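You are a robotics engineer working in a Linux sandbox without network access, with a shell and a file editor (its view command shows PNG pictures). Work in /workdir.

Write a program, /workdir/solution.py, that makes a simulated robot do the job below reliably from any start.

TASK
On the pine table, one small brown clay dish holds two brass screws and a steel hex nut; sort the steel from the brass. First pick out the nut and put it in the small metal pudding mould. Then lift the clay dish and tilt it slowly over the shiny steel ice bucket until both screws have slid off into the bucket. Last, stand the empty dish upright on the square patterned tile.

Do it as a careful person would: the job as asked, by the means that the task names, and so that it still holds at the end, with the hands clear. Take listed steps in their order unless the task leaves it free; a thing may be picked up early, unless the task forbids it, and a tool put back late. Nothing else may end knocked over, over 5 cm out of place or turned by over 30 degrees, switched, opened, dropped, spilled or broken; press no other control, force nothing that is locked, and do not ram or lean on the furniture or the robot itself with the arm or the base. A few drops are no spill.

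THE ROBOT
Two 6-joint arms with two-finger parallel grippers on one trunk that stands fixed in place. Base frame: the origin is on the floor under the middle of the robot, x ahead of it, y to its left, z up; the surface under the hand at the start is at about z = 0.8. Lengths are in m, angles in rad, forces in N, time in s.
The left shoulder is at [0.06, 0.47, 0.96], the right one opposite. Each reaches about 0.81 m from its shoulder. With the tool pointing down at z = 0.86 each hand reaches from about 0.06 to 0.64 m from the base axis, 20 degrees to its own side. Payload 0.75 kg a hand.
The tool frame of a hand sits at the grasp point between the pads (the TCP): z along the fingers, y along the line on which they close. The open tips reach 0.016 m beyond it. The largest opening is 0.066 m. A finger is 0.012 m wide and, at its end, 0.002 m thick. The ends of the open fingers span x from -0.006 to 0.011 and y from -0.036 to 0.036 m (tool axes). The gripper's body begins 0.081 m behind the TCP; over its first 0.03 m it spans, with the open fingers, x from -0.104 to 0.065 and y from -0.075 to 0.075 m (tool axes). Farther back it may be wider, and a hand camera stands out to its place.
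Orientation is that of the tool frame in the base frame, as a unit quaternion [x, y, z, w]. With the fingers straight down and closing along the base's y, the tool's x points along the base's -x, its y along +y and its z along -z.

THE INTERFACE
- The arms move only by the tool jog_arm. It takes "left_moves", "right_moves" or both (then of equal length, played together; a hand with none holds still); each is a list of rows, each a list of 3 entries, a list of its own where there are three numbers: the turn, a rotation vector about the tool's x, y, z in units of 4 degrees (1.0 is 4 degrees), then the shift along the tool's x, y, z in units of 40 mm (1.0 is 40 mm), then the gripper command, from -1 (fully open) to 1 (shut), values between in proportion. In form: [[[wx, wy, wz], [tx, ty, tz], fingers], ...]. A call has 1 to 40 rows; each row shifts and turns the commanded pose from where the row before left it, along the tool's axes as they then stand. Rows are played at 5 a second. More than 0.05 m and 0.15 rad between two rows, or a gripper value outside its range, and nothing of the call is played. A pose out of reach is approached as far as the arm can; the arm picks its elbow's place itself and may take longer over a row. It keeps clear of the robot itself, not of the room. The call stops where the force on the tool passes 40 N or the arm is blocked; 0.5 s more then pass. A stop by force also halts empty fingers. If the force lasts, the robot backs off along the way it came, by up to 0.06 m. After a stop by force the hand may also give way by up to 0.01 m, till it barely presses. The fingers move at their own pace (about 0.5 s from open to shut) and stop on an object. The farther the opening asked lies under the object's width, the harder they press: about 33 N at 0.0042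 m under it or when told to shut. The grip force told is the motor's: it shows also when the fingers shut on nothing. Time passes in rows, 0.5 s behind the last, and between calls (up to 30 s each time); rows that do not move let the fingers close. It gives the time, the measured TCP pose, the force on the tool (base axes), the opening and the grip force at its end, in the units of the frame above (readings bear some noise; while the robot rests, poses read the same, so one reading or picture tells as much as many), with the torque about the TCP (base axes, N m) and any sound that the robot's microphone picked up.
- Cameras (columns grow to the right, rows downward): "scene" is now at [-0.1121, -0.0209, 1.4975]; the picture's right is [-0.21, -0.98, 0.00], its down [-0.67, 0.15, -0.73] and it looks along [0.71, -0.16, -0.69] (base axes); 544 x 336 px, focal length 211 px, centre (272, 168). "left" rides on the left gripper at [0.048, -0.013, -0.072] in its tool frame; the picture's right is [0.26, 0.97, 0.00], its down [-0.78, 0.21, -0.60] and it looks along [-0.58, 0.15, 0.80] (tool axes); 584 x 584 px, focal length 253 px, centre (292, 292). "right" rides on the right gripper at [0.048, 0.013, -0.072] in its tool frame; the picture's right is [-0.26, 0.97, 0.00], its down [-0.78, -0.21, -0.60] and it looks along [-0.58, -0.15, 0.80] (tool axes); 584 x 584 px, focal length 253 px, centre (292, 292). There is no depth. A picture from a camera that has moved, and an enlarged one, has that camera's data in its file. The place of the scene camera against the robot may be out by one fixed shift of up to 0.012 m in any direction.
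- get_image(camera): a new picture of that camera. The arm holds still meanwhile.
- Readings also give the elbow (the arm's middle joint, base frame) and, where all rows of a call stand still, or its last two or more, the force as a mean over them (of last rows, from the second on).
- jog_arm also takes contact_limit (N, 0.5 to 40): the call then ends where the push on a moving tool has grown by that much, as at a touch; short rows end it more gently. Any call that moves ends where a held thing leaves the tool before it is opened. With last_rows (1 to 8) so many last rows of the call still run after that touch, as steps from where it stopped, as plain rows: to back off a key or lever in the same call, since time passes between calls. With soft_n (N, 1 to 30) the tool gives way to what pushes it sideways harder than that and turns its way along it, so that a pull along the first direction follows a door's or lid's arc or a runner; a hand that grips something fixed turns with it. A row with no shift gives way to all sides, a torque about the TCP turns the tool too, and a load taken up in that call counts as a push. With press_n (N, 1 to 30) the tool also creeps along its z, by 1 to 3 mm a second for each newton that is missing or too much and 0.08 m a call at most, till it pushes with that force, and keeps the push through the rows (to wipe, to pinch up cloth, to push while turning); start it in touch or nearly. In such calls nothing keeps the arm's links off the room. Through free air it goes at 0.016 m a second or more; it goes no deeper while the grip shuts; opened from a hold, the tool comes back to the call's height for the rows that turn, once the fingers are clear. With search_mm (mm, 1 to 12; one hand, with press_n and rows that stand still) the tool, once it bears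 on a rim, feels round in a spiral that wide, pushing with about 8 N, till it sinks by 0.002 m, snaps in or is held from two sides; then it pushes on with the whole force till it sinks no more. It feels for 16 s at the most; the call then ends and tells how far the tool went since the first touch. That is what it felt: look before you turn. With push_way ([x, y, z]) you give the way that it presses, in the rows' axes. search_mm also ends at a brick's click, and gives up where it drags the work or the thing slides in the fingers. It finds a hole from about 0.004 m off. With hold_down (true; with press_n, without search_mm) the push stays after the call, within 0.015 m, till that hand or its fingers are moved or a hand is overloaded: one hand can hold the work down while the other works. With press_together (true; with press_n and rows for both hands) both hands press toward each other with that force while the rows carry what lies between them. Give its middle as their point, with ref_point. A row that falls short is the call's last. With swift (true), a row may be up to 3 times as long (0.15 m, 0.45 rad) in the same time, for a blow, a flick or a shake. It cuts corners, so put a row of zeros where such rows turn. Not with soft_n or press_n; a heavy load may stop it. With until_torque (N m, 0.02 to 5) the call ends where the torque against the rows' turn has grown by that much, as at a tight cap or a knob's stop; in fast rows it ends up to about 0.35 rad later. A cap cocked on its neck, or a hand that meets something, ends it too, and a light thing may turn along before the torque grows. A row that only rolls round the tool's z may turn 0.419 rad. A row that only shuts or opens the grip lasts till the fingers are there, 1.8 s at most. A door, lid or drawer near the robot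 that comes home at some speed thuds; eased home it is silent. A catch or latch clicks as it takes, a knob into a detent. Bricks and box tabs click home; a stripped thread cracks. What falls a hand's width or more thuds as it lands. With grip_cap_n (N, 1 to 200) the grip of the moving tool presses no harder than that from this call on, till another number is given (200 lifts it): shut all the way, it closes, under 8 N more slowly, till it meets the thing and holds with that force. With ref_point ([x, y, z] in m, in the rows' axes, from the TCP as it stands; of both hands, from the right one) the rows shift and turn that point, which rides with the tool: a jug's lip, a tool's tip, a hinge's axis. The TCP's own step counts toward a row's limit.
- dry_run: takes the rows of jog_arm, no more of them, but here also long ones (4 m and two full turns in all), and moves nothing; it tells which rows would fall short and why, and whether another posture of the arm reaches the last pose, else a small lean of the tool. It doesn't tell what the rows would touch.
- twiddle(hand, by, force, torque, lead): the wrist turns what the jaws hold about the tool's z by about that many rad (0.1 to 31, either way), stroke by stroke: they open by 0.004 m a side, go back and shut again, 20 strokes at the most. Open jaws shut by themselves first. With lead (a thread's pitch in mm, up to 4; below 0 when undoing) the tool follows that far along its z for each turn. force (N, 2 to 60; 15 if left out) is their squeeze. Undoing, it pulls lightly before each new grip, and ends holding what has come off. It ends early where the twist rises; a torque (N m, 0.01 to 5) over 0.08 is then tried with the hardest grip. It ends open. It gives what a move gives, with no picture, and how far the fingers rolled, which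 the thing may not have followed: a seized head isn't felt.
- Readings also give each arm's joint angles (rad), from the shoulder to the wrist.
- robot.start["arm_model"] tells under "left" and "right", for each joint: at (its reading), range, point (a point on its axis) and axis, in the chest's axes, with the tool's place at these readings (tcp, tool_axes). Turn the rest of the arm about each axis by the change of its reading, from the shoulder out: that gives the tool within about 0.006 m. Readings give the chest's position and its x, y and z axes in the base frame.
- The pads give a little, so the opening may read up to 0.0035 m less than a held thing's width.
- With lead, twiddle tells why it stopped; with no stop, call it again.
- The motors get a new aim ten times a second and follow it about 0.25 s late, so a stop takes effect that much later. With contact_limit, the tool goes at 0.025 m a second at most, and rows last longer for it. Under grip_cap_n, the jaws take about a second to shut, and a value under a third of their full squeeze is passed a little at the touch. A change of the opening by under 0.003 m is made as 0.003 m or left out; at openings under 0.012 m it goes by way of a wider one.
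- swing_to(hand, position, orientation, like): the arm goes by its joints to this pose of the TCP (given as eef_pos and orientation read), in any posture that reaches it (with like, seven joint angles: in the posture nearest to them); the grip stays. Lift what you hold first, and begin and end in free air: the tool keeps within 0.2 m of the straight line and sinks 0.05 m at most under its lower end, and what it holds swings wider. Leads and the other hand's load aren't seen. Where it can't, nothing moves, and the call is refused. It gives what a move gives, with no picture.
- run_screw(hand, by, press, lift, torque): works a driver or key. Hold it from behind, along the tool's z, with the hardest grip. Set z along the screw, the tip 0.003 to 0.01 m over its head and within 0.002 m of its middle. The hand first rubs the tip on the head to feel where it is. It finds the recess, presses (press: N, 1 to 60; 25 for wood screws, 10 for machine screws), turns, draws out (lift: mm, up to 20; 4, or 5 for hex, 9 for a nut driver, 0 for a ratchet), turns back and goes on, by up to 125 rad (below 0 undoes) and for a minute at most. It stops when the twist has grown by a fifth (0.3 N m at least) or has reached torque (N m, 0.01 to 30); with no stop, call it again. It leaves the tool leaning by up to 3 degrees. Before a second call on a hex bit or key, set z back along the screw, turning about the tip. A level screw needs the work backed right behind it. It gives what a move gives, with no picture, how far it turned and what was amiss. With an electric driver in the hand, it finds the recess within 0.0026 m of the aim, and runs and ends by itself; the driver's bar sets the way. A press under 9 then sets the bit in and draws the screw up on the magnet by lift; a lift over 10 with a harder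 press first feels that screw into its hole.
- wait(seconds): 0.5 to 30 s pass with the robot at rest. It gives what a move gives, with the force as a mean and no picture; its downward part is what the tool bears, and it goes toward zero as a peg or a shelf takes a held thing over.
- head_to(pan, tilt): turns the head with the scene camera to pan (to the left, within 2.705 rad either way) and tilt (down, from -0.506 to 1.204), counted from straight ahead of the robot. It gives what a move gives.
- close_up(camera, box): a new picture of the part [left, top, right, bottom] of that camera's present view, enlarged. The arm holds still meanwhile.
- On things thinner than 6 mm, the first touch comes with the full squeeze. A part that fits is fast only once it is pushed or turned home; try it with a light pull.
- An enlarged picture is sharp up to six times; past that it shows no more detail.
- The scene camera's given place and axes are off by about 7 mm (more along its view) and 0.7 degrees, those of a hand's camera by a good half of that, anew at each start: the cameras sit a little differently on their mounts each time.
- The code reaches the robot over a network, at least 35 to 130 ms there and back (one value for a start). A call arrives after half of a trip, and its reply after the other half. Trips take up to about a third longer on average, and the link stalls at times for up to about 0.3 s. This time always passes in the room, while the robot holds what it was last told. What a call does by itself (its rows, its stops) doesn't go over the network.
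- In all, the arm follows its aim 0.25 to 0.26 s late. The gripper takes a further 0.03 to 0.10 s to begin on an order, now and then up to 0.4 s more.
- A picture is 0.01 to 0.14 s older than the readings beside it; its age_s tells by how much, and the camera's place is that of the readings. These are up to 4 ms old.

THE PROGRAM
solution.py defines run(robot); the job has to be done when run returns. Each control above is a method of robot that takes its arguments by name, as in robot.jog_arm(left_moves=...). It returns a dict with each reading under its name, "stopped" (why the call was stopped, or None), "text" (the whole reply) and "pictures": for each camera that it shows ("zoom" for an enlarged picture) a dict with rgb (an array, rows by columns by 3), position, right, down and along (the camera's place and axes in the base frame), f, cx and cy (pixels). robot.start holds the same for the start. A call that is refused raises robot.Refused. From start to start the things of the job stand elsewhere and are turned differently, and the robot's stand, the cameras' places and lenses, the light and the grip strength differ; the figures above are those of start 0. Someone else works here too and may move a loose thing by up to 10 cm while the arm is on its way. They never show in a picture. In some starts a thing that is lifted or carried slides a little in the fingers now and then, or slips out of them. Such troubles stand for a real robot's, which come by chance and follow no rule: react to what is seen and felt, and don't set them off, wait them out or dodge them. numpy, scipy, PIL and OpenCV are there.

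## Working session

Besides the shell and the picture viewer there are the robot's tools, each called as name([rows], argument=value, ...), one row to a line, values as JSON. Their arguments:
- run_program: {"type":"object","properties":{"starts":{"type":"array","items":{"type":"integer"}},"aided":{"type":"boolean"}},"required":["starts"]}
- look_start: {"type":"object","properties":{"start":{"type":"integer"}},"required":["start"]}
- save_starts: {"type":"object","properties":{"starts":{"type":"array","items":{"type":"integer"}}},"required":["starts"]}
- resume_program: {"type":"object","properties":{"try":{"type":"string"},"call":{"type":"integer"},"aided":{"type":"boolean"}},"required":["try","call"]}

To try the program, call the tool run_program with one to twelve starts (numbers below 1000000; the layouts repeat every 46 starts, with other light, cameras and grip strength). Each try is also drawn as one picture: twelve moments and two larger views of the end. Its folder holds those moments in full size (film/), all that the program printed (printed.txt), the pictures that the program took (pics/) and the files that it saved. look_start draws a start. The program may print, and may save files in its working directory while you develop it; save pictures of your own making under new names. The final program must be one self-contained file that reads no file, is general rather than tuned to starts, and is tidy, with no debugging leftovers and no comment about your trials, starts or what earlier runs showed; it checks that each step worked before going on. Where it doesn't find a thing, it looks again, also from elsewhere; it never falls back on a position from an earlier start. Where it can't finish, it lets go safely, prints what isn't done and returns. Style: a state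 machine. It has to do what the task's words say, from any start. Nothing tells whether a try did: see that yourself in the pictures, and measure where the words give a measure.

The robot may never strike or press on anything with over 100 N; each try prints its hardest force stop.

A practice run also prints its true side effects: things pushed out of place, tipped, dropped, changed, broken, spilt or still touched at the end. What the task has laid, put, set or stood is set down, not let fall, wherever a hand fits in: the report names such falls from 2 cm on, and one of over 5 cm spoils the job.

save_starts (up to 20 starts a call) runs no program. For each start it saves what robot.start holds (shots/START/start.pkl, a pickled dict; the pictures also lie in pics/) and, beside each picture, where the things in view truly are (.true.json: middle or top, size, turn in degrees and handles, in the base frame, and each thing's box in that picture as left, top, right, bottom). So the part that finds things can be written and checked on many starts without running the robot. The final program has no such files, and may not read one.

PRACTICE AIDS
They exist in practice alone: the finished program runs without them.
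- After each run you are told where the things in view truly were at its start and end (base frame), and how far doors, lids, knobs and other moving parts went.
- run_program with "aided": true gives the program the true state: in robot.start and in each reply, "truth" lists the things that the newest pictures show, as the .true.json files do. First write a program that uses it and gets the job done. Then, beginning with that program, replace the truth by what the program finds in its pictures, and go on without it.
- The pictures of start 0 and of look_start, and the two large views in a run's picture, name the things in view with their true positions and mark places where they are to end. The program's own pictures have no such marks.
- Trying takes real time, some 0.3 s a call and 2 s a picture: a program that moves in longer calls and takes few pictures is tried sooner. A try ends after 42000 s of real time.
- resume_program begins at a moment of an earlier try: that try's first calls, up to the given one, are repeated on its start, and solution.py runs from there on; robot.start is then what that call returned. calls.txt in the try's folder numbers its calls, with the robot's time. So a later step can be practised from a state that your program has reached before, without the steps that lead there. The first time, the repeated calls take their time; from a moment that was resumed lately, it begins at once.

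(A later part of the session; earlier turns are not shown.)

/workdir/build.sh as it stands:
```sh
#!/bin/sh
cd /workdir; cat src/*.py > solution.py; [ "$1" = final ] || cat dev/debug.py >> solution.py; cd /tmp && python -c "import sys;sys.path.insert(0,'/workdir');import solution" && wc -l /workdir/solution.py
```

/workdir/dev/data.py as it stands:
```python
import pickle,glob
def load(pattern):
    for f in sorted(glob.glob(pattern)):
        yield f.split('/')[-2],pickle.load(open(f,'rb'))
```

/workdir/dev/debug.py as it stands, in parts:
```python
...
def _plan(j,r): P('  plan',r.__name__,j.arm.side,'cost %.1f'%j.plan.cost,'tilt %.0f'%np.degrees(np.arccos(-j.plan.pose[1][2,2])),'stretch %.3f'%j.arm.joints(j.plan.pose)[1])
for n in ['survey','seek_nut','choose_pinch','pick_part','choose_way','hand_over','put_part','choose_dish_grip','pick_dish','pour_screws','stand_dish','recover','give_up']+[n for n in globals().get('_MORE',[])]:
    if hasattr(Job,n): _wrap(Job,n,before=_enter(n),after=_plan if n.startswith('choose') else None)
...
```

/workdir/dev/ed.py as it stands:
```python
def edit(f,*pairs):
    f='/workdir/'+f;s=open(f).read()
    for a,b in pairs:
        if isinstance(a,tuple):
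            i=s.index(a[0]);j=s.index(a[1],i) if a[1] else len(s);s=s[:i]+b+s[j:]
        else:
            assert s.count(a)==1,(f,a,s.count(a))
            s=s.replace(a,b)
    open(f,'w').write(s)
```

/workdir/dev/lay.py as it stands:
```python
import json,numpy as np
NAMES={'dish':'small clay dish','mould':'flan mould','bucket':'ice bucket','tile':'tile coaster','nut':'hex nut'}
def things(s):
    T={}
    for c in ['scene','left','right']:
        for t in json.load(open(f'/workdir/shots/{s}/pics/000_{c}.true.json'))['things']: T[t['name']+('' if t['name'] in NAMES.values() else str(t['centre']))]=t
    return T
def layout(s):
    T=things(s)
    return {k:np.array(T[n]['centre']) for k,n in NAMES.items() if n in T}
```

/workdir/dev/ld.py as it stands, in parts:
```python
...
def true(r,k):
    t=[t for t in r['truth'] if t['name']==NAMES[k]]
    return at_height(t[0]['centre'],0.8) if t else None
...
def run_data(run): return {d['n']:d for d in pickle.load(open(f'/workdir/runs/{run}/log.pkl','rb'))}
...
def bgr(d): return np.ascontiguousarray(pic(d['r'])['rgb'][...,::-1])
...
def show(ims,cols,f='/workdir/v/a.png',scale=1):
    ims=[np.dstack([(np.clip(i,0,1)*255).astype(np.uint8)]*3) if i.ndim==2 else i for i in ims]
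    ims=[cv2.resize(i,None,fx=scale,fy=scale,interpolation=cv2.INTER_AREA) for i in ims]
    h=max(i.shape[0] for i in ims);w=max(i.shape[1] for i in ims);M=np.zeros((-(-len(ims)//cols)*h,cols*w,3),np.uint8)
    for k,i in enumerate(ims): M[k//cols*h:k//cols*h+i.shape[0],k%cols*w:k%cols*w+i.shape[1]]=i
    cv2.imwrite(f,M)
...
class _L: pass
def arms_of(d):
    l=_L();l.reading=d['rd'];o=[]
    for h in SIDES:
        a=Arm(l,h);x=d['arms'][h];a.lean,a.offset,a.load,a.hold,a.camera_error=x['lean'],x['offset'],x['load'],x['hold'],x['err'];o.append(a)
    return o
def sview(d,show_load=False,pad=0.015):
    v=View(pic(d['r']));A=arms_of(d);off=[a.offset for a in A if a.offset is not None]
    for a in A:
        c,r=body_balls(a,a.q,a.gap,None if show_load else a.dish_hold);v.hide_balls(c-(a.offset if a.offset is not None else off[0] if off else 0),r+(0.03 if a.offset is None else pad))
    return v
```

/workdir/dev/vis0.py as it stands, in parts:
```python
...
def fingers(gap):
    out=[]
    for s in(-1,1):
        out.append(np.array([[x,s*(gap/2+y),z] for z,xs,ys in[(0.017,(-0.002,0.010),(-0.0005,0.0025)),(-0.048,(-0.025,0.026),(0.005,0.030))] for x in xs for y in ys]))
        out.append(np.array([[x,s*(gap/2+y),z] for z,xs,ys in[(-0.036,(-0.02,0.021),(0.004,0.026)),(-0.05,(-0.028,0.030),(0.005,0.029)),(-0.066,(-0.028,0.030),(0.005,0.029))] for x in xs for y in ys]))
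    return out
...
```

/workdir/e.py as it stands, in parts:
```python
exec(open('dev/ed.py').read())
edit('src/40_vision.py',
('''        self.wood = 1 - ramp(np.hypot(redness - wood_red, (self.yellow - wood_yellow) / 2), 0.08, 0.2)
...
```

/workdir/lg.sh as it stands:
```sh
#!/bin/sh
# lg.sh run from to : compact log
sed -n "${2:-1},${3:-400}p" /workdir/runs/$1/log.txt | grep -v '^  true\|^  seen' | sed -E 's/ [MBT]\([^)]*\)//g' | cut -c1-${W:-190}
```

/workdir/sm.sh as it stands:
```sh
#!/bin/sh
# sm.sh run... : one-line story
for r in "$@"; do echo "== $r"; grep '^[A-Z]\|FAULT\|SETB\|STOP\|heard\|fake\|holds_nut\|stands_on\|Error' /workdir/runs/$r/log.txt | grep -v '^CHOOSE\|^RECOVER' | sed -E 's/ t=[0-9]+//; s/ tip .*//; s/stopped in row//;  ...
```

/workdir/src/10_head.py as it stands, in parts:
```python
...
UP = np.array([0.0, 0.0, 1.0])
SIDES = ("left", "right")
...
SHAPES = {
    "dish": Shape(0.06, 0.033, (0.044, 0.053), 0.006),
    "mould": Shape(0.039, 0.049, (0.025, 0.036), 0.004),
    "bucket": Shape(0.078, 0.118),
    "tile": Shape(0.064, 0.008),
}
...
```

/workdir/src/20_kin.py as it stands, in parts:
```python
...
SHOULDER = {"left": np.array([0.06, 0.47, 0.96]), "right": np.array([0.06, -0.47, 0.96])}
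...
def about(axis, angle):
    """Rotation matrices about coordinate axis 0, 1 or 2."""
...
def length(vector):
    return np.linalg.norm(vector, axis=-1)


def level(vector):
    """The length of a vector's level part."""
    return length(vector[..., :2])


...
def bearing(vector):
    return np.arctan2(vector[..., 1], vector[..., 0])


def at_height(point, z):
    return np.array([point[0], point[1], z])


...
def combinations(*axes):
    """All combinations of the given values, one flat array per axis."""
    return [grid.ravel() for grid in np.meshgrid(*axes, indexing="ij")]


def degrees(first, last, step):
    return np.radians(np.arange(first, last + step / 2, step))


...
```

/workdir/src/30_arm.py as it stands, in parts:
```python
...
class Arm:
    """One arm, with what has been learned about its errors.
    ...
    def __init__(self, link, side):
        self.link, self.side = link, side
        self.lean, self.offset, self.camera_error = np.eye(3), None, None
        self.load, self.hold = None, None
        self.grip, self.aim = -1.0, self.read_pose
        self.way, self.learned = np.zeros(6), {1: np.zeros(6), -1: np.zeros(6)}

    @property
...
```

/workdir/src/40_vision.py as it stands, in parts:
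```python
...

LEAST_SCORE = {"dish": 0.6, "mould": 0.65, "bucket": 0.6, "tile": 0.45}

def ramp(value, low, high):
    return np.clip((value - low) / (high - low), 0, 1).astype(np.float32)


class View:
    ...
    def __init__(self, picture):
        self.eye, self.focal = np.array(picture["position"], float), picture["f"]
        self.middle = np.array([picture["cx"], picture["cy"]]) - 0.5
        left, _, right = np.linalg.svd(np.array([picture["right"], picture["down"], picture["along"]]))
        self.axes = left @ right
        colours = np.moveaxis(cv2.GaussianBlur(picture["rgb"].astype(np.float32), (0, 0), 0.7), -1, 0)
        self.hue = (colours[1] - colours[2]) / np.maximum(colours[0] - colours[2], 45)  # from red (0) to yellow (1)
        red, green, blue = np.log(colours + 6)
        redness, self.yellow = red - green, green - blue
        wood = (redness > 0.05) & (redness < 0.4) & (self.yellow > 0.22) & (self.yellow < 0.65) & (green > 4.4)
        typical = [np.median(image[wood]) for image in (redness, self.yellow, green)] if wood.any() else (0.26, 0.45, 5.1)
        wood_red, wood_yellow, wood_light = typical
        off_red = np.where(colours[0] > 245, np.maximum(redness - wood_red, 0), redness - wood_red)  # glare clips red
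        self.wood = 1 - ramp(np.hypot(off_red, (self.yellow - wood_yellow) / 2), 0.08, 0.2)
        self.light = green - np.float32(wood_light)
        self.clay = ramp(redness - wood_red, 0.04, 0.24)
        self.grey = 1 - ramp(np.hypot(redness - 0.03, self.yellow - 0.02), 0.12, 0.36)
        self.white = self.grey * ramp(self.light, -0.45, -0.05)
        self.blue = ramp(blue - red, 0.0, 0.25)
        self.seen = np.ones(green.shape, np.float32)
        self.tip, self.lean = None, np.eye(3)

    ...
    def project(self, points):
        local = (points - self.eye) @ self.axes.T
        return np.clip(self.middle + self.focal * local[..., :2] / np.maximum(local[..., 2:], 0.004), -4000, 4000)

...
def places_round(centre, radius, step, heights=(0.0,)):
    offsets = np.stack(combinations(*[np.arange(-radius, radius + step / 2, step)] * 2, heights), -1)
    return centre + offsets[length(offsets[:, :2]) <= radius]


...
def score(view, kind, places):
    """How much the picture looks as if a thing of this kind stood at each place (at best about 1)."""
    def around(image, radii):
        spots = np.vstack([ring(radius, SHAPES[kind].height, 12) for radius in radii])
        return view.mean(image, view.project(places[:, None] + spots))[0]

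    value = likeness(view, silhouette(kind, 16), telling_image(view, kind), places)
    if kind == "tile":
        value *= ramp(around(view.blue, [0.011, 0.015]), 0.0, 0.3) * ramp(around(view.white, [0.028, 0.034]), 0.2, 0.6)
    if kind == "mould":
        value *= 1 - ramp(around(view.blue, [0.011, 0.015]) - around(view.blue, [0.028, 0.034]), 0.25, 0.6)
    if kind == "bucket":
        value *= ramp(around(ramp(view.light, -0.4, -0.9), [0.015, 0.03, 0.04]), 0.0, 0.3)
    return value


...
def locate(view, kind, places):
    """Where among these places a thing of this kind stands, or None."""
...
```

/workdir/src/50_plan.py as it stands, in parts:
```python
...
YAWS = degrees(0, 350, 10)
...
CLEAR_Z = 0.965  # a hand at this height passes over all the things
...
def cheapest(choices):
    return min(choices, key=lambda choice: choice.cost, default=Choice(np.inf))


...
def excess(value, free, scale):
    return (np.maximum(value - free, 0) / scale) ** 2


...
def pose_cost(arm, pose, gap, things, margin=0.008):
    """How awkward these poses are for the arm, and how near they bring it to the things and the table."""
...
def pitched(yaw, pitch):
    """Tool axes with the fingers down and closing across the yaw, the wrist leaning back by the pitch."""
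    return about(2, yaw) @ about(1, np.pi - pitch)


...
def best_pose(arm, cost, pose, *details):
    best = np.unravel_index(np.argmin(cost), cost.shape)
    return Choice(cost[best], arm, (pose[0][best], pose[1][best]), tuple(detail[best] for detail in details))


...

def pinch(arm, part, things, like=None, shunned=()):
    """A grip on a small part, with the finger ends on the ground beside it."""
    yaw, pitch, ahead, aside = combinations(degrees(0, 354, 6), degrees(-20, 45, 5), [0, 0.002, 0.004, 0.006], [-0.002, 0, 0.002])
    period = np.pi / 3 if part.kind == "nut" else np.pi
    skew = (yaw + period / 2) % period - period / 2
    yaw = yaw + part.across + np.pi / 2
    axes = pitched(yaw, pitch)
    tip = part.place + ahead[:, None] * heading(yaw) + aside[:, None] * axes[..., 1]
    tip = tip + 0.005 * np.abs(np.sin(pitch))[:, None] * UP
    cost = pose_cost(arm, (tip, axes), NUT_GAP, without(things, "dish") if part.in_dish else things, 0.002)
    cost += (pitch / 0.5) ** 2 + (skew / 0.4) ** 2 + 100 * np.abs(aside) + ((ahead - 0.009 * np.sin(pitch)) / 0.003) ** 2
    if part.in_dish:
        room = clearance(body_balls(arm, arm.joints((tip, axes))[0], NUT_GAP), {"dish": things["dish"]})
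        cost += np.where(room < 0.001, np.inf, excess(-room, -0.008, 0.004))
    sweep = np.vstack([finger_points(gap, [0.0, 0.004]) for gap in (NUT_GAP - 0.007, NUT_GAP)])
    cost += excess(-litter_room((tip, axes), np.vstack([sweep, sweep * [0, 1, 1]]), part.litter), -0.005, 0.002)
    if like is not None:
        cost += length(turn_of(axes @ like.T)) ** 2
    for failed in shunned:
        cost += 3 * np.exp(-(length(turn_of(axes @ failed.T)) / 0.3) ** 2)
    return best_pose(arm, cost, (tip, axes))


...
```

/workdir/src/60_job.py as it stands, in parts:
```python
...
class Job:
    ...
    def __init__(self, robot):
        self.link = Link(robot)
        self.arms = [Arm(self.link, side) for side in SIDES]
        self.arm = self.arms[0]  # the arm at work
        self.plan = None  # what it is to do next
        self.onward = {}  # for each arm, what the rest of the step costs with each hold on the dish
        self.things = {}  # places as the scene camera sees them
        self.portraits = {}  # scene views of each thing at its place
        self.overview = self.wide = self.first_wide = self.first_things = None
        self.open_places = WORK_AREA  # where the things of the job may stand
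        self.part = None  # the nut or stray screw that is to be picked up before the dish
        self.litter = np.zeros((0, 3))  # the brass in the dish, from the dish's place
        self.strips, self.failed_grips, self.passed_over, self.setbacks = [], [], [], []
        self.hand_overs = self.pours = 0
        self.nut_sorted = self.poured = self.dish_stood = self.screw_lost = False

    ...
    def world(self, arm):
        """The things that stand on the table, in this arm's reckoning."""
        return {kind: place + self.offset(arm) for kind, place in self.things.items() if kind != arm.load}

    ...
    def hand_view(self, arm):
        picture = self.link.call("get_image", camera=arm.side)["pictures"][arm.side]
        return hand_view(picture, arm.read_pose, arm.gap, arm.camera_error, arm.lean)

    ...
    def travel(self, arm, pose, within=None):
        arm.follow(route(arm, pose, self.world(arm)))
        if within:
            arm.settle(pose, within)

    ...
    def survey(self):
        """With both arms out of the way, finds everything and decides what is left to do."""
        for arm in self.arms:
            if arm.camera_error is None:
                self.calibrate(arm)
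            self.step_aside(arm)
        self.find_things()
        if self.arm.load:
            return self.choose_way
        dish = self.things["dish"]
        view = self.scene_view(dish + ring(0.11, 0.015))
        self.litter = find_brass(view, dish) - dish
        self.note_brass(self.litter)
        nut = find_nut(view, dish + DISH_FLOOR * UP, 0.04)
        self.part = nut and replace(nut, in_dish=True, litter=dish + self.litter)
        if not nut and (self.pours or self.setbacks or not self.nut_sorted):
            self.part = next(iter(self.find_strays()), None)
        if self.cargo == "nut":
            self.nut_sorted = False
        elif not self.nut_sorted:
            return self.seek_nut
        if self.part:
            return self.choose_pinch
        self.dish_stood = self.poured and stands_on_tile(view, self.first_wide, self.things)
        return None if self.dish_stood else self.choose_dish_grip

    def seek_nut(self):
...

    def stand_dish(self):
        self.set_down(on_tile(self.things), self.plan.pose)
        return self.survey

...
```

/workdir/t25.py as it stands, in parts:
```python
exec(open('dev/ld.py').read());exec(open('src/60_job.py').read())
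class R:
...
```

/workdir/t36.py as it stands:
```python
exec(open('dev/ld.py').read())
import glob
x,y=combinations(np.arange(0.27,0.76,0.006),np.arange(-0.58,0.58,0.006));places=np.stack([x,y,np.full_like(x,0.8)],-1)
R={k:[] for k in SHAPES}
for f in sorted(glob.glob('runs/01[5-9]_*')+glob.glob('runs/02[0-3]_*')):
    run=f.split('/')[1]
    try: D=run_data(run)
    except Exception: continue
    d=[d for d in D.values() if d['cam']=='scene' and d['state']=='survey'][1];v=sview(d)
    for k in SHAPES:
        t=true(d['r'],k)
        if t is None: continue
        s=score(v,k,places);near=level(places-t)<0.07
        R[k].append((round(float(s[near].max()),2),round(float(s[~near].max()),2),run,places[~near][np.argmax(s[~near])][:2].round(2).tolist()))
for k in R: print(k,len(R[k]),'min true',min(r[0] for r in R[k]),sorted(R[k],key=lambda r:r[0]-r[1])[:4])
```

```bash
cd /workdir && python - <<'E'
exec(open('dev/ed.py').read())
edit('src/40_vision.py',
('        self.blue = ramp(blue - red, 0.0, 0.25)\n','        self.cool = blue - red\n        self.blue = ramp(self.cool, 0.0, 0.25)\n'),
(('    if kind == "tile":\n        value *=','    if kind == "bucket":'),'''    star, glaze = [0.011, 0.015], [0.028, 0.034]  # radii of the tile's blue star and of the white round it
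    if kind == "tile":
        value *= ramp(around(view.white, glaze), 0.5, 0.85)
        value *= ramp(around(view.light, glaze) - around(view.light, star), 0.0, 0.12)
        value *= ramp(around(view.cool, star) - around(view.cool, glaze), -0.02, 0.06)
    if kind == "mould":
        value *= ramp(around(view.white, glaze), 0.95, 0.75)
'''))
E
python t36.py; cat > t39.py <<'E'
exec(open('dev/ld.py').read())
import glob
R={k:[] for k in SHAPES};bad=[]
for f in sorted(glob.glob('runs/01[69]_*')+glob.glob('runs/02[0-1]_*')):
    run=f.split('/')[1];D=run_data(run)
    S=[d for d in D.values() if d['cam']=='scene' and d['state']=='survey'][2:9]
    for d in S:
        v=sview(d)
        for k in SHAPES:
            t=true(d['r'],k)
            if t is None or not (np.abs(v.project(t+SHAPES[k].height*UP)-[272,168])<[110,60]).all(): continue
            v.note=(0,0);p=locate(v,k,places_round(t,0.05,0.004));R[k].append(v.note)
            if p is None: bad.append((run,d['n'],k,v.note))
for k in R: print(k,len(R[k]),np.percentile(R[k],[0,5,50],axis=0).T.round(2).tolist())
print(bad[:8])
E
python t39.py
```

```text
dish 50 min true 0.77 [(0.79, 0.57, '016_start23', [0.75, 0.17]), (0.77, 0.52, '019_start22', [0.29, -0.48]), (0.91, 0.53, '021_start28', [0.74, 0.34]), (0.9, 0.51, '019_start18', [0.74, 0.35])]
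mould 50 min true 0.71 [(0.71, 0.48, '018_start9', [0.59, 0.58]), (0.74, 0.47, '020_start9', [0.59, 0.58]), (0.74, 0.46, '019_start9', [0.59, 0.58]), (0.8, 0.45, '021_start25', [0.66, -0.57])]
bucket 50 min true 0.64 [(0.7, 0.42, '020_start26', [0.35, 0.21]), (0.65, 0.37, '019_start9', [0.35, 0.13]), (0.64, 0.35, '020_start9', [0.35, 0.13]), (0.65, 0.33, '018_start9', [0.35, 0.13])]
tile 50 min true 0.45 [(0.62, 0.18, '015_start7', [0.76, -0.57]), (0.63, 0.18, '016_start7', [0.76, -0.57]), (0.45, 0.0, '019_start22', [0.27, -0.58]), (0.6, 0.14, '021_start25', [0.74, 0.25])]
dish 65 [[0.81, 0.85, 0.9], [0.87, 0.93, 1.0]]
mould 34 [[0.83, 0.92, 0.99], [1.0, 1.0, 1.0]]
bucket 15 [[0.77, 0.78, 0.82], [0.0, 0.0, 0.0]]
tile 36 [[0.47, 0.65, 0.79], [0.0, 0.0, 0.0]]
[]
```

```bash
cd /workdir && sed -i 's/"bucket": 0.6, "tile": 0.45}/"bucket": 0.6, "tile": 0.35}/' src/40_vision.py && ./build.sh && python - <<'E'
exec(open('/workdir/dev/ld.py').read())
D=run_data('019_start22');v=sview(D[7]);show([bgr(D[7]),v.white,v.wood,v.clay],2)
E
```

```text
1738 /workdir/solution.py
```

View /workdir/v/a.png

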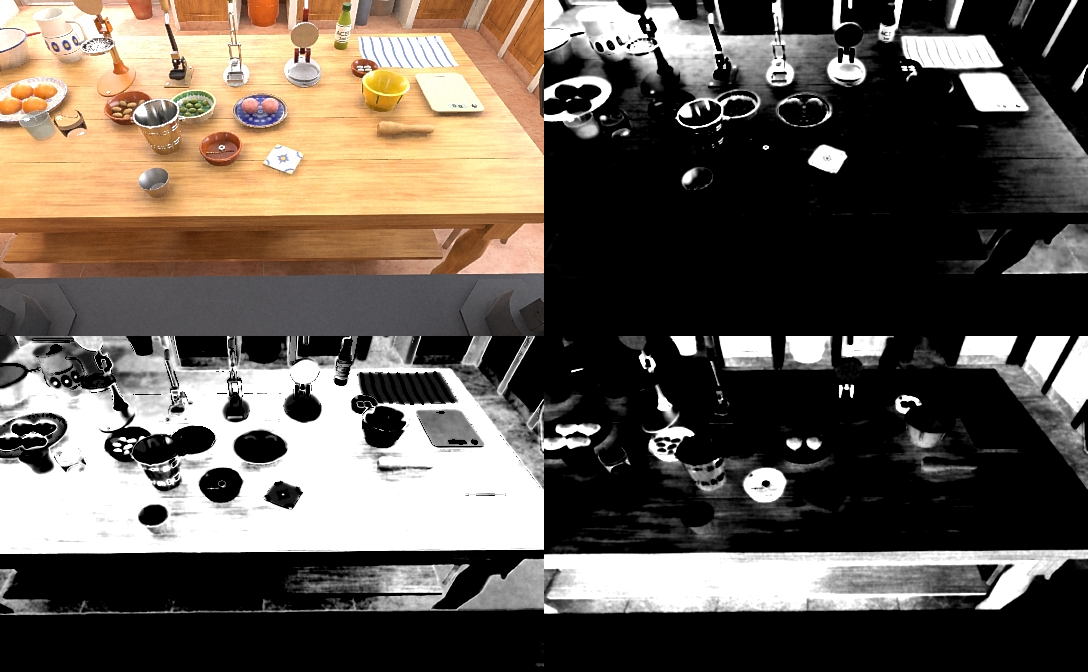

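run_program(starts=[124,127,128,132,135,136,137,107,98,119], aided=true)

```text
start 124: the program ran to its end; ended at 176 s after 154 calls; force stops 0; side effects: none; picture: runs/024_start124/film.png
truly, at the start (base frame, m): hex nut middle [0.581, 0.003, 0.81], turned 93.0 degrees; flan mould middle [0.46, 0.214, 0.824], turned -88.0 degrees; small clay dish middle [0.57, 0.003, 0.817], turned 90.0 degrees; ice bucket middle [0.616, 0.212, 0.859], turned 90.0 degrees; brass screw middle [0.562, 0.026, 0.81], turned 89.0 degrees; brass screw middle [0.569, -0.017, 0.81], turned 96.0 degrees; tile coaster middle [0.572, -0.277, 0.804], turned -86.0 degrees
truly, at the end (base frame, m): flan mould middle [0.46, 0.212, 0.824], turned -84.0 degrees; small clay dish middle [0.576, -0.277, 0.825], turned 28.0 degrees; ice bucket middle [0.616, 0.212, 0.859], turned 90.0 degrees; tile coaster middle [0.572, -0.277, 0.804], turned -86.0 degrees

start 127: the program ran to its end; ended at 216 s after 179 calls; force stops 0; side effects: none; picture: runs/024_start127/film.png
truly, at the start (base frame, m): flan mould middle [0.384, 0.172, 0.824], turned -117.0 degrees; small clay dish middle [0.52, 0.038, 0.817], turned 90.0 degrees; ice bucket middle [0.56, 0.208, 0.859], turned 90.0 degrees; brass screw middle [0.512, 0.061, 0.81], turned 89.0 degrees; tile coaster middle [0.509, -0.172, 0.804], turned -169.0 degrees
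truly, at the end (base frame, m): hex nut middle [0.382, 0.174, 0.808], turned 62.0 degrees; flan mould middle [0.384, 0.172, 0.824], turned -117.0 degrees; small clay dish middle [0.511, -0.174, 0.825], turned 26.0 degrees; ice bucket middle [0.56, 0.208, 0.859], turned 90.0 degrees; tile coaster middle [0.509, -0.172, 0.804], turned -169.0 degrees
['the dish slipped from the fingers']

start 128: the program ran to its end; ended at 339 s after 292 calls; force stops 0; side effects: none; picture: runs/024_start128/film.png
truly, at the start (base frame, m): flan mould middle [0.438, 0.239, 0.824], turned 23.0 degrees; small clay dish middle [0.57, -0.027, 0.817], turned 90.0 degrees; ice bucket middle [0.61, 0.143, 0.859], turned 90.0 degrees; tile coaster middle [0.531, -0.252, 0.804], turned 142.0 degrees
truly, at the end (base frame, m): flan mould middle [0.438, 0.239, 0.824], turned 23.0 degrees; small clay dish middle [0.54, -0.25, 0.825], turned 22.0 degrees; ice bucket middle [0.615, 0.199, 0.859], turned 91.0 degrees; tile coaster middle [0.531, -0.252, 0.804], turned 142.0 degrees
['the bucket is not where it was', 'the dish slipped from the fingers']

start 132: the program ran to its end; ended at 172 s after 149 calls; force stops 0; side effects: none; picture: runs/024_start132/film.png
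truly, at the start (base frame, m): hex nut middle [0.581, 0.069, 0.81], turned 93.0 degrees; flan mould middle [0.458, 0.297, 0.824], turned 3.0 degrees; small clay dish middle [0.57, 0.069, 0.817], turned 90.0 degrees; ice bucket middle [0.61, 0.239, 0.859], turned 90.0 degrees; brass screw middle [0.562, 0.092, 0.81], turned 89.0 degrees; brass screw middle [0.569, 0.049, 0.81], turned 96.0 degrees; tile coaster middle [0.561, -0.115, 0.804], turned -118.0 degrees
truly, at the end (base frame, m): hex nut middle [0.451, 0.293, 0.808], turned 149.0 degrees; flan mould middle [0.458, 0.297, 0.824], turned 3.0 degrees; small clay dish middle [0.562, -0.119, 0.825], turned 83.0 degrees; ice bucket middle [0.61, 0.239, 0.859], turned 90.0 degrees; tile coaster middle [0.561, -0.115, 0.804], turned -118.0 degrees

start 135: the program ran to its end; ended at 165 s after 147 calls; force stops 0; side effects: none; picture: runs/024_start135/film.png
truly, at the start (base frame, m): hex nut middle [0.531, -0.008, 0.81], turned 93.0 degrees; flan mould middle [0.39, 0.119, 0.824], turned 69.0 degrees; small clay dish middle [0.52, -0.008, 0.817], turned 90.0 degrees; ice bucket middle [0.555, 0.154, 0.859], turned 100.0 degrees; brass screw middle [0.512, 0.015, 0.81], turned 89.0 degrees; tile coaster middle [0.439, -0.15, 0.804], turned 16.0 degrees
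truly, at the end (base frame, m): flan mould middle [0.39, 0.119, 0.824], turned 68.0 degrees; small clay dish middle [0.445, -0.154, 0.825], turned 20.0 degrees; ice bucket middle [0.555, 0.154, 0.859], turned 100.0 degrees; tile coaster middle [0.439, -0.15, 0.804], turned 16.0 degrees

start 136: the program ran to its end; ended at 253 s after 232 calls; force stops 0; side effects: none; picture: runs/024_start136/film.png
truly, at the start (base frame, m): hex nut middle [0.581, 0.089, 0.81], turned 93.0 degrees; flan mould middle [0.397, 0.147, 0.824], turned -47.0 degrees; small clay dish middle [0.57, 0.089, 0.817], turned 90.0 degrees; ice bucket middle [0.61, 0.259, 0.859], turned 90.0 degrees; brass screw middle [0.562, 0.112, 0.81], turned 89.0 degrees; tile coaster middle [0.492, -0.107, 0.804], turned 121.0 degrees
truly, at the end (base frame, m): flan mould middle [0.397, 0.147, 0.824], turned -47.0 degrees; small clay dish middle [0.501, -0.11, 0.825], turned 7.0 degrees; ice bucket middle [0.61, 0.259, 0.859], turned 90.0 degrees; tile coaster middle [0.492, -0.107, 0.804], turned 121.0 degrees
['the dish slipped from the fingers']

start 137: the program ran to its end; ended at 213 s after 189 calls; force stops 0; side effects: none; picture: runs/024_start137/film.png
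truly, at the start (base frame, m): hex nut middle [0.531, -0.026, 0.81], turned 93.0 degrees; flan mould middle [0.347, 0.233, 0.824], turned -22.0 degrees; small clay dish middle [0.52, -0.027, 0.817], turned 90.0 degrees; ice bucket middle [0.56, 0.143, 0.859], turned 90.0 degrees; brass screw middle [0.512, -0.004, 0.81], turned 89.0 degrees; brass screw middle [0.519, -0.047, 0.81], turned 96.0 degrees; tile coaster middle [0.516, -0.183, 0.804], turned 1.0 degrees
truly, at the end (base frame, m): hex nut middle [0.338, 0.241, 0.808], turned 46.0 degrees; flan mould middle [0.347, 0.233, 0.824], turned -22.0 degrees; small clay dish middle [0.522, -0.186, 0.825], turned 35.0 degrees; ice bucket middle [0.56, 0.143, 0.859], turned 90.0 degrees; tile coaster middle [0.516, -0.183, 0.804], turned 1.0 degrees
['the dish slipped from the fingers']

start 107: the program ran to its end; ended at 168 s after 149 calls; force stops 0; side effects: none; picture: runs/024_start107/film.png
truly, at the start (base frame, m): hex nut middle [0.531, -0.078, 0.81], turned 93.0 degrees; flan mould middle [0.371, 0.12, 0.824], turned -116.0 degrees; small clay dish middle [0.52, -0.078, 0.817], turned 90.0 degrees; ice bucket middle [0.56, 0.092, 0.859], turned 90.0 degrees; brass screw middle [0.512, -0.055, 0.81], turned 89.0 degrees; brass screw middle [0.519, -0.098, 0.81], turned 96.0 degrees; tile coaster middle [0.487, -0.26, 0.804], turned -105.0 degrees
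truly, at the end (base frame, m): flan mould middle [0.371, 0.117, 0.824], turned -114.0 degrees; small clay dish middle [0.483, -0.26, 0.825], turned 63.0 degrees; ice bucket middle [0.56, 0.092, 0.859], turned 90.0 degrees; tile coaster middle [0.487, -0.26, 0.804], turned -105.0 degrees

start 98: the program ran to its end; ended at 166 s after 147 calls; force stops 0; side effects: none; picture: runs/024_start98/film.png
truly, at the start (base frame, m): hex nut middle [0.477, -0.09, 0.81], turned 93.0 degrees; flan mould middle [0.342, 0.111, 0.824], turned -113.0 degrees; small clay dish middle [0.466, -0.09, 0.817], turned 90.0 degrees; ice bucket middle [0.506, 0.08, 0.859], turned 90.0 degrees; brass screw middle [0.458, -0.067, 0.81], turned 89.0 degrees; brass screw middle [0.465, -0.11, 0.81], turned 96.0 degrees; tile coaster middle [0.444, -0.215, 0.804], turned 177.0 degrees
truly, at the end (base frame, m): flan mould middle [0.342, 0.112, 0.824], turned -111.0 degrees; small clay dish middle [0.442, -0.21, 0.825], turned 48.0 degrees; ice bucket middle [0.506, 0.08, 0.859], turned 90.0 degrees; tile coaster middle [0.444, -0.215, 0.804], turned 177.0 degrees

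start 119: the program ran to its end; ended at 270 s after 234 calls; force stops 0; side effects: none; picture: runs/024_start119/film.png
truly, at the start (base frame, m): hex nut middle [0.581, -0.126, 0.81], turned 93.0 degrees; flan mould middle [0.488, 0.119, 0.824], turned -56.0 degrees; small clay dish middle [0.57, -0.126, 0.817], turned 90.0 degrees; ice bucket middle [0.61, 0.044, 0.859], turned 90.0 degrees; brass screw middle [0.569, -0.146, 0.81], turned 96.0 degrees; tile coaster middle [0.435, -0.285, 0.804], turned 69.0 degrees
truly, at the end (base frame, m): flan mould middle [0.488, 0.119, 0.824], turned -56.0 degrees; small clay dish middle [0.429, -0.282, 0.825], turned -11.0 degrees; ice bucket middle [0.61, 0.044, 0.859], turned 90.0 degrees; tile coaster middle [0.435, -0.285, 0.804], turned 69.0 degrees
```

```bash
cd /workdir && cat > chk.py <<'E'
exec(open('dev/ld.py').read())
import glob,re
for f in sorted(glob.glob(f'runs/{sys.argv[1]}_*')):
    run=f.split('/')[1];D=run_data(run);last={};scr=[];zmax=0
    for n,d in D.items():
        T=d['r'].get('truth',[])
        for t in T: last[t['name']]=t
        s=[t['centre'] for t in T if t['name']=='brass screw']
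        if 'ice bucket' in last: scr.append(sum(level(np.array(c)-last['ice bucket']['centre'])<0.055 and c[2]<0.83 for c in s))
    c=lambda k:np.array(last[k]['centre']);L=open(f+'/log.txt').read()
    sl=re.findall(r'SETBACK in (\w+) : the (\w+) slipped.*\nRECOVER.*\n  gap#\d+ .*tip \[(.*)\]',L)
    print(run[4:],'nut %.0f/%.3f'%(level(c('hex nut')-c('flan mould'))*1e3,c('hex nut')[2]),'screws',max(scr),'dish %.0f t%d'%(level(c('small clay dish')-c('tile coaster'))*1e3,last['small clay dish']['tilt']),'thuds',L.count('thud'),'HO',L.count('HAND_OVER'),'look',L.count('SEEK'),[(a,b,z.split()[-1][:4]) for a,b,z in sl],'loose',L.count('loose#'),'regrip',len(re.findall(r'gap#\d+ 0.000 -> 0.00[3-9]',L)))
E
python chk.py 024; ./sm.sh 024_start128 024_start136
```

```text
start107 nut 12/0.808 screws 0 dish 4 t0 thuds 1 HO 1 look 0 [] loose 0 regrip 2
start119 nut 12/0.808 screws 2 dish 7 t0 thuds 1 HO 3 look 0 [] loose 4 regrip 3
start124 nut 6/0.808 screws 0 dish 4 t0 thuds 1 HO 1 look 0 [] loose 0 regrip 2
start127 nut 3/0.808 screws 1 dish 3 t0 thuds 2 HO 1 look 0 [('stand_dish', 'dish', '0.85')] loose 0 regrip 3
start128 nut 7/0.808 screws 2 dish 9 t0 thuds 1 HO 2 look 0 [('pour_screws', 'dish', '0.93')] loose 4 regrip 4
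start132 nut 8/0.808 screws 2 dish 4 t0 thuds 2 HO 1 look 0 [] loose 0 regrip 2
start135 nut 12/0.808 screws 1 dish 7 t0 thuds 1 HO 1 look 0 [] loose 0 regrip 2
start136 nut 3/0.808 screws 0 dish 9 t0 thuds 1 HO 2 look 0 [('glide', 'dish', '0.84')] loose 0 regrip 4
start137 nut 12/0.808 screws 2 dish 7 t0 thuds 2 HO 2 look 0 [('hand_over', 'dish', '0.85')] loose 0 regrip 3
start98 nut 10/0.808 screws 0 dish 5 t0 thuds 2 HO 1 look 0 [] loose 0 regrip 2
== 024_start128
SURVEY #0|PICK_PART #17|HAND_OVER #38|SURVEY #49|PICK_PART #61|PUT_PART #83| holds_nut True 2451 1.22|SURVEY #98|PICK_DISH #105| !! pick_dish : the bucket is not where it was|SURVEY #111|PICK_DISH #123|POUR_SCREWS #141| STOP 142 7 (left hand): the held thing left the tool| !! pour_screws : the dish slipped from the fingers|SURVEY #145|PICK_DISH #157|POUR_SCREWS #173| 178 ['heard: thud']|HAND_OVER #182|SURVEY #195| stands_on_tile False 0 [-100.3 277.8 0. ]|PICK_DISH #207|STAND_DISH #223|SURVEY #235| stands_on_tile False 49 [18.9 -8.6 8. ]|PICK_DISH #249|STAND_DISH #266|SURVEY #278| stands_on_tile True 0 [9.4 2.3 8. ]|END True True True ['the bucket is not where it was', 'the dish slipped from the fingers']|

== 024_start136
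SURVEY #0|PICK_PART #17|PUT_PART #36| holds_nut True 2451 0.91|SURVEY #51|PICK_DISH #58| STOP 77 9 (left hand): the held thing left the tool| !! glide : the dish slipped from the fingers|SURVEY #80|PICK_DISH #92|HAND_OVER #111|SURVEY #124|PICK_DISH #136|POUR_SCREWS #153| 158 ['heard: thud']|HAND_OVER #162|SURVEY #178| stands_on_tile False 0 [-20.2 150.5 0. ]|PICK_DISH #190|STAND_DISH #205|SURVEY #218| stands_on_tile True 0 [ 9.8 -2.2 8. ]|END True True True ['the dish slipped from the fingers']|
```

```bash
cd /workdir && python - <<'E'
exec(open('dev/ed.py').read())
edit('src/30_arm.py',
('        self.load, self.hold = None, None\n','''        self.load, self.hold = None, None
        camera, (tip, axes) = link.reading["pictures"][side], self.read_pose
        self.eye, self.gaze = (camera["position"] - tip) @ axes, camera["along"] @ axes  # its camera, in tool axes
'''))
edit('src/50_plan.py',
('def pinch(arm,','''def peer_down(arm, place, things):
    """A pose that has the hand's camera straight over a place and looking down past the fingers."""
    spin, pitch, height = combinations(YAWS, degrees(0, 50, 10), [CLEAR_Z, CLEAR_Z + 0.03])
    axes = pitched(bearing(place - SHOULDER[arm.side]), pitch) @ about(2, spin)
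    tip = (place - axes @ arm.eye) * [1, 1, 0] + height[:, None] * UP
    off_gaze, off_tip = (np.arccos(-(axes @ way)[:, 2]) for way in (arm.gaze, -arm.eye / length(arm.eye)))
    cost = pose_cost(arm, (tip, axes), arm.gap, things) + excess(off_gaze, 0.55, 0.08) + excess(-off_tip, -0.4, 0.08)
    return best_pose(arm, cost, (tip, axes))


def pinch(arm,'''))
edit('src/60_job.py',
('''        if self.part:
            return self.choose_pinch
''','''        if self.part:
            return self.choose_pinch
        if self.poured and not self.counted:
            return self.count_screws
'''),
('''    def stand_dish(self):''','''    def count_screws(self):
        plan = cheapest(peer_down(arm, self.world(arm)["bucket"], self.world(arm)) for arm in self.arms)
        self.counted = True
        if np.isfinite(plan.cost):
            self.arm = arm = plan.arm
            self.travel(arm, plan.pose)
            self.hand_view(arm)
        return self.survey

    def stand_dish(self):'''),
('self.dish_stood = self.screw_lost = False','self.counted = self.dish_stood = self.screw_lost = False'))
edit('dev/debug.py',("'stand_dish','recover'","'stand_dish','count_screws','recover'"))
edit('dev/ld.py',("l=_L();l.reading=d['rd'];o=[]","l=_L();l.reading=dict(d['rd'],pictures={h:dict(position=np.zeros(3),along=np.zeros(3)) for h in SIDES});o=[]"))
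E
./build.sh; python - <<'E'
exec(open('/workdir/dev/ld.py').read())
o=[]
for s in range(46):
    st=pickle.load(open(f'/workdir/shots/{s}/start.pkl','rb'));l=_L();l.reading=st;A=[Arm(l,h) for h in SIDES];T={k:at_height(layout(s)[k],0.8) for k in SHAPES}
    c=cheapest(peer_down(a,T['bucket'],T) for a in A);o.append('%s%.1f'%(c.arm.side[0],c.cost))
print(*o,type(st['pictures']['left']['position']))
E
```

```text
1761 /workdir/solution.py
l1.1 l0.3 l0.5 l0.2 l0.2 l0.1 l0.3 l0.3 l0.2 l0.2 l0.2 l0.2 l0.2 l0.6 l0.2 l0.5 l0.4 l0.3 l0.2 l0.2 l0.2 l0.2 l0.2 l1.3 l0.2 l0.2 l0.2 l5.8 l0.2 l0.2 l1.1 l0.2 l0.3 l0.1 l0.2 l0.2 l0.7 l0.5 l0.2 l0.2 l0.3 l0.5 l0.2 l0.2 l0.2 l0.3 <class 'numpy.ndarray'>
```

run_program(starts=[138,151,161,168,175,183], aided=true)

```text
start 138: the program ran to its end; ended at 235 s after 205 calls; force stops 0; side effects: none; picture: runs/025_start138/film.png
truly, at the start (base frame, m): hex nut middle [0.531, -0.122, 0.81], turned 93.0 degrees; flan mould middle [0.381, -0.036, 0.824], turned 66.0 degrees; small clay dish middle [0.52, -0.122, 0.817], turned 90.0 degrees; ice bucket middle [0.56, 0.048, 0.859], turned 90.0 degrees; brass screw middle [0.519, -0.142, 0.81], turned 96.0 degrees; tile coaster middle [0.537, -0.261, 0.804], turned 41.0 degrees
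truly, at the end (base frame, m): flan mould middle [0.381, -0.036, 0.824], turned 66.0 degrees; small clay dish middle [0.536, -0.258, 0.825], turned 16.0 degrees; ice bucket middle [0.56, 0.048, 0.859], turned 90.0 degrees; brass screw middle [0.557, 0.031, 0.808], turned -131.0 degrees; tile coaster middle [0.537, -0.261, 0.804], turned 41.0 degrees
truly, parts that move: olive pitter lever turns from 0 (shut) to 80 (open) degrees: -0 at the start, -0 to -0 on the way, -0 at the end; almond cracker lever turns from 0 (shut) to 80 (open) degrees: -0 at the start, -0 to -0 on the way, -0 at the end

start 151: the program ran to its end; ended at 250 s after 205 calls; force stops 0; side effects: none; picture: runs/025_start151/film.png
truly, at the start (base frame, m): hex nut middle [0.581, -0.016, 0.81], turned 93.0 degrees; flan mould middle [0.449, 0.003, 0.824], turned -93.0 degrees; small clay dish middle [0.57, -0.017, 0.817], turned 90.0 degrees; ice bucket middle [0.61, 0.153, 0.859], turned 90.0 degrees; brass screw middle [0.562, 0.006, 0.81], turned 89.0 degrees; brass screw middle [0.569, -0.037, 0.81], turned 96.0 degrees; tile coaster middle [0.459, -0.197, 0.804], turned 172.0 degrees
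truly, at the end (base frame, m): flan mould middle [0.448, 0.003, 0.824], turned -94.0 degrees; small clay dish middle [0.46, -0.194, 0.825], turned -23.0 degrees; ice bucket middle [0.61, 0.153, 0.859], turned 90.0 degrees; brass screw middle [0.62, 0.128, 0.808], turned -143.0 degrees; brass screw middle [0.606, 0.156, 0.808], turned -39.0 degrees; tile coaster middle [0.459, -0.197, 0.804], turned 172.0 degrees
truly, parts that move: olive pitter lever turns from 0 (shut) to 80 (open) degrees: -0 at the start, -0 to -0 on the way, -0 at the end; almond cracker lever turns from 0 (shut) to 80 (open) degrees: -0 at the start, -0 to -0 on the way, -0 at the end

start 161: the program ran to its end; ended at 152 s after 129 calls; force stops 0; side effects: none; picture: runs/025_start161/film.png
truly, at the start (base frame, m): hex nut middle [0.531, -0.156, 0.81], turned 93.0 degrees; flan mould middle [0.37, 0.023, 0.824], turned -71.0 degrees; small clay dish middle [0.52, -0.157, 0.817], turned 90.0 degrees; ice bucket middle [0.565, 0.041, 0.859], turned 87.0 degrees; brass screw middle [0.512, -0.134, 0.81], turned 89.0 degrees; brass screw middle [0.519, -0.177, 0.81], turned 96.0 degrees; tile coaster middle [0.52, -0.415, 0.804], turned 45.0 degrees
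truly, at the end (base frame, m): hex nut middle [0.372, 0.027, 0.808], turned 120.0 degrees; flan mould middle [0.37, 0.022, 0.824], turned -71.0 degrees; small clay dish middle [0.523, -0.419, 0.825], turned 80.0 degrees; ice bucket middle [0.565, 0.041, 0.859], turned 87.0 degrees; brass screw middle [0.547, 0.034, 0.807], turned 54.0 degrees; brass screw middle [0.587, 0.047, 0.807], turned 127.0 degrees; tile coaster middle [0.52, -0.415, 0.804], turned 45.0 degrees
truly, parts that move: almond cracker lever turns from 0 (shut) to 80 (open) degrees: -0 at the start, -0 to -0 on the way, -0 at the end; olive pitter lever turns from 0 (shut) to 80 (open) degrees: -0 at the start, -0 to -0 on the way, -0 at the end

start 168: the program ran to its end; ended at 427 s after 399 calls; force stops 4, the hardest at 46 N; side effects: kernel dish tipped; kernel dish was dropped, not set down; picture: runs/025_start168/film.png
truly, at the start (base frame, m): hex nut middle [0.581, -0.06, 0.81], turned 93.0 degrees; flan mould middle [0.39, 0.063, 0.824], turned 178.0 degrees; small clay dish middle [0.57, -0.06, 0.817], turned 90.0 degrees; ice bucket middle [0.61, 0.11, 0.859], turned 90.0 degrees; brass screw middle [0.562, -0.037, 0.81], turned 89.0 degrees; brass screw middle [0.569, -0.08, 0.81], turned 96.0 degrees; tile coaster middle [0.55, -0.215, 0.804], turned 56.0 degrees
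truly, at the end (base frame, m): flan mould middle [0.39, 0.063, 0.824], turned 178.0 degrees; small clay dish middle [0.501, -0.021, 0.817], turned 140.0 degrees; ice bucket middle [0.61, 0.117, 0.859], turned 84.0 degrees; brass screw middle [0.595, -0.165, 0.803], turned -161.0 degrees; tile coaster middle [0.55, -0.215, 0.804], turned 56.0 degrees
truly, parts that move: almond cracker lever turns from 0 (shut) to 80 (open) degrees: -0 at the start, -0 to -0 on the way, -0 at the end
Not done: the screws are not both in the bucket; the dish is not on the tile
Setbacks: the bucket is not where it was; the dish slipped from the fingers; the right arm is blocked; the hand does not get into the dish; the hand does not get into the dish; the hand does not get into the dish; the hand does not get into the dish; the hand does not get into the dish; the hand does not get into the dish; the hand does not get into the dish; the right camera does not find the dish standing; the right camera does not find the dish standing; the screw slipped from the fingers; the fingers do not get down beside the dish's wall

start 175: the program ran to its end; ended at 154 s after 129 calls; force stops 0; side effects: none; picture: runs/025_start175/film.png
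truly, at the start (base frame, m): flan mould middle [0.424, 0.335, 0.824], turned 79.0 degrees; small clay dish middle [0.614, 0.06, 0.817], turned 90.0 degrees; ice bucket middle [0.65, 0.268, 0.859], turned 102.0 degrees; brass screw middle [0.606, 0.083, 0.81], turned 89.0 degrees; tile coaster middle [0.509, -0.083, 0.804], turned 87.0 degrees
truly, at the end (base frame, m): flan mould middle [0.424, 0.335, 0.824], turned 79.0 degrees; small clay dish middle [0.507, -0.084, 0.825], turned 66.0 degrees; ice bucket middle [0.65, 0.268, 0.859], turned 102.0 degrees; brass screw middle [0.654, 0.252, 0.807], turned 70.0 degrees; tile coaster middle [0.509, -0.083, 0.804], turned 87.0 degrees
truly, parts that move: olive pitter lever turns from 0 (shut) to 80 (open) degrees: -0 at the start, -0 to -0 on the way, -0 at the end; almond cracker lever turns from 0 (shut) to 80 (open) degrees: -0 at the start, -0 to -0 on the way, -0 at the end

start 183: the program ran to its end; ended at 189 s after 166 calls; force stops 0; side effects: none; picture: runs/025_start183/film.png
truly, at the start (base frame, m): hex nut middle [0.531, -0.027, 0.81], turned 93.0 degrees; flan mould middle [0.347, 0.233, 0.824], turned -22.0 degrees; small clay dish middle [0.52, -0.027, 0.817], turned 90.0 degrees; ice bucket middle [0.56, 0.143, 0.859], turned 90.0 degrees; brass screw middle [0.512, -0.004, 0.81], turned 89.0 degrees; brass screw middle [0.519, -0.047, 0.81], turned 96.0 degrees; tile coaster middle [0.516, -0.183, 0.804], turned 1.0 degrees
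truly, at the end (base frame, m): hex nut middle [0.332, 0.24, 0.813], turned 56.0 degrees; flan mould middle [0.347, 0.233, 0.824], turned -22.0 degrees; small clay dish middle [0.52, -0.191, 0.825], turned 80.0 degrees; ice bucket middle [0.56, 0.143, 0.859], turned 90.0 degrees; brass screw middle [0.574, 0.137, 0.807], turned 136.0 degrees; brass screw middle [0.551, 0.126, 0.807], turned -168.0 degrees; tile coaster middle [0.516, -0.183, 0.804], turned 1.0 degrees
truly, parts that move: olive pitter lever turns from 0 (shut) to 80 (open) degrees: -0 at the start, -0 to -0 on the way, -0 at the end
```

```bash
cd /workdir && W=210 ./lg.sh 025_start168 1 900 | grep -v 'sight#\|find_nut\|resemb' | sed -n 14,72p; grep 'true' runs/025_start168/log.txt | sed -n 3,6p | cut -c1-230
```

```text
  look#38 tile None
  glide#44 miss [-0.7  0.2  1.2] F [2.5, 4.6, 6.2]
  gap#45 0.022 -> 0.0225 0.1 tip [0.394 0.082 0.826]
  gap#46 0.000 -> 0.0000 22.2 tip [0.395 0.082 0.825]
    holds_nut True 2306 1.39
SURVEY #48 t=52 right
CHOOSE_DISH_GRIP #55 t=57 right
  plan pick_dish left cost 7.2 tilt 47 stretch 0.569
PICK_DISH #55 t=57 left
  gap#56 0.026 -> 0.0261 0.1 tip [0.299 0.473 1.148]
  look#60 bucket None
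  glide#68 miss [-1.4  0.3 -3. ] F [-16.6, 16.2, 5.1]
  gap#69 0.000 -> 0.0075 32.2 tip [ 0.523 -0.09   0.813]
CHOOSE_WAY #70 t=77 left
  hold#71 poured False [49.6  0.  24. ] up in tool [-0.64  0.07 -0.76] gap 0.0042 N(0.391,0.069,0.808 t0) D(0.571,-0.059,0.822 t1) S(0.561,-0.038,0.816 t1) S(0.566,-0.080,0.816 t1)
  plan pour_screws left cost 3.2 tilt 40 stretch 0.576
POUR_SCREWS #71 t=77 left
  look#73 bucket None
  !! SETBACK in pour_screws : the bucket is not where it was
RECOVER #73 t=84 left
SURVEY #74 t=85 left
CHOOSE_WAY #79 t=91 left
  hold#80 poured False [55.5 -0.  33.9] up in tool [-0.59  0.35 -0.73] gap 0.0039 N(0.391,0.069,0.808 t0) D(0.518,0.448,0.924 t18) S(0.495,0.438,0.914 t18) S(0.539,0.453,0.921 t18)
  plan pour_screws left cost 8.2 tilt 43 stretch 0.539
POUR_SCREWS #80 t=91 left
    STOP 81 stopped in row 27 (left hand): the held thing left the tool; the commanded pose is now the measured one
  !! SETBACK in pour_screws : the dish slipped from the fingers
RECOVER #81 t=99 left
  gap#82 0.020 -> 0.0201 0.0 tip [0.532 0.018 0.983]
SURVEY #84 t=104 left
    loose#94 [('screw', 211, 32, 10, [0.429, -0.072])] -> [('screw', [0.429, -0.072])]
CHOOSE_PINCH #96 t=109 left
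  plan pick_part right cost 2.3 tilt 15 stretch 0.480
PICK_PART #96 t=109 right
  gap#97 0.027 -> 0.0270 0.1 tip [ 0.299 -0.472  1.148]
  look#102 tile None
    loose#103 [('screw', 177, 31, 9, [0.429, -0.077])] -> [('screw', [0.429, -0.077])]
    loose#107 [('screw', 186, 30, 9, [0.427, -0.076])] -> [('screw', [0.427, -0.076])]
  gap#118 0.000 -> 0.0069 31.6 tip [ 0.43  -0.074  0.806]
CHOOSE_WAY #119 t=138 right
  plan put_part right cost 1.3 tilt 20 stretch 0.543
PUT_PART #119 t=138 right
  look#124 tile [-5. -1.]
    STOP 138 stopped in row 8 (right hand): the force on the tool passed its limit at 46 N (the readings are from after the
    STOP 139 stopped in row 10 (right hand): the force on the tool passed its limit at 40 N (the readings are from after th
    STOP 140 stopped in row 12 (right hand): the force on the tool passed its limit at 40 N (the readings are from after th
    STOP 141 stopped in row 14 (right hand): the force on the tool passed its limit at 42 N (the readings are from after th
  !! SETBACK in glide : the right arm is blocked
RECOVER #141 t=164 right
SURVEY #142 t=167 right
CHOOSE_WAY #148 t=170 right
  plan put_part right cost 1.4 tilt 20 stretch 0.546
PUT_PART #148 t=170 right
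  glide#167 miss [ 8.   9.2 32.9] F [-17.6, -19.5, 19.6]
  !! SETBACK in put_part : the hand does not get into the dish
RECOVER #167 t=190 right
SURVEY #168 t=192 right
CHOOSE_WAY #174 t=196 right
  plan put_part right cost 1.0 tilt 15 stretch 0.532
  true N(0.391,0.069,0.808 t0) M(0.390,0.063,0.824 t0) D(0.518,0.448,0.925 t18) B(0.609,0.117,0.859 t0) T(0.550,-0.215,0.804 t0)
  true 
  true M(0.390,0.063,0.824 t0) D(0.501,-0.026,0.817 t180) B(0.610,0.117,0.859 t0) S(0.527,-0.007,0.803 t90) S(0.559,-0.422,0.948 t88) T(0.550,-0.215,0.804 t0)
  true 
```

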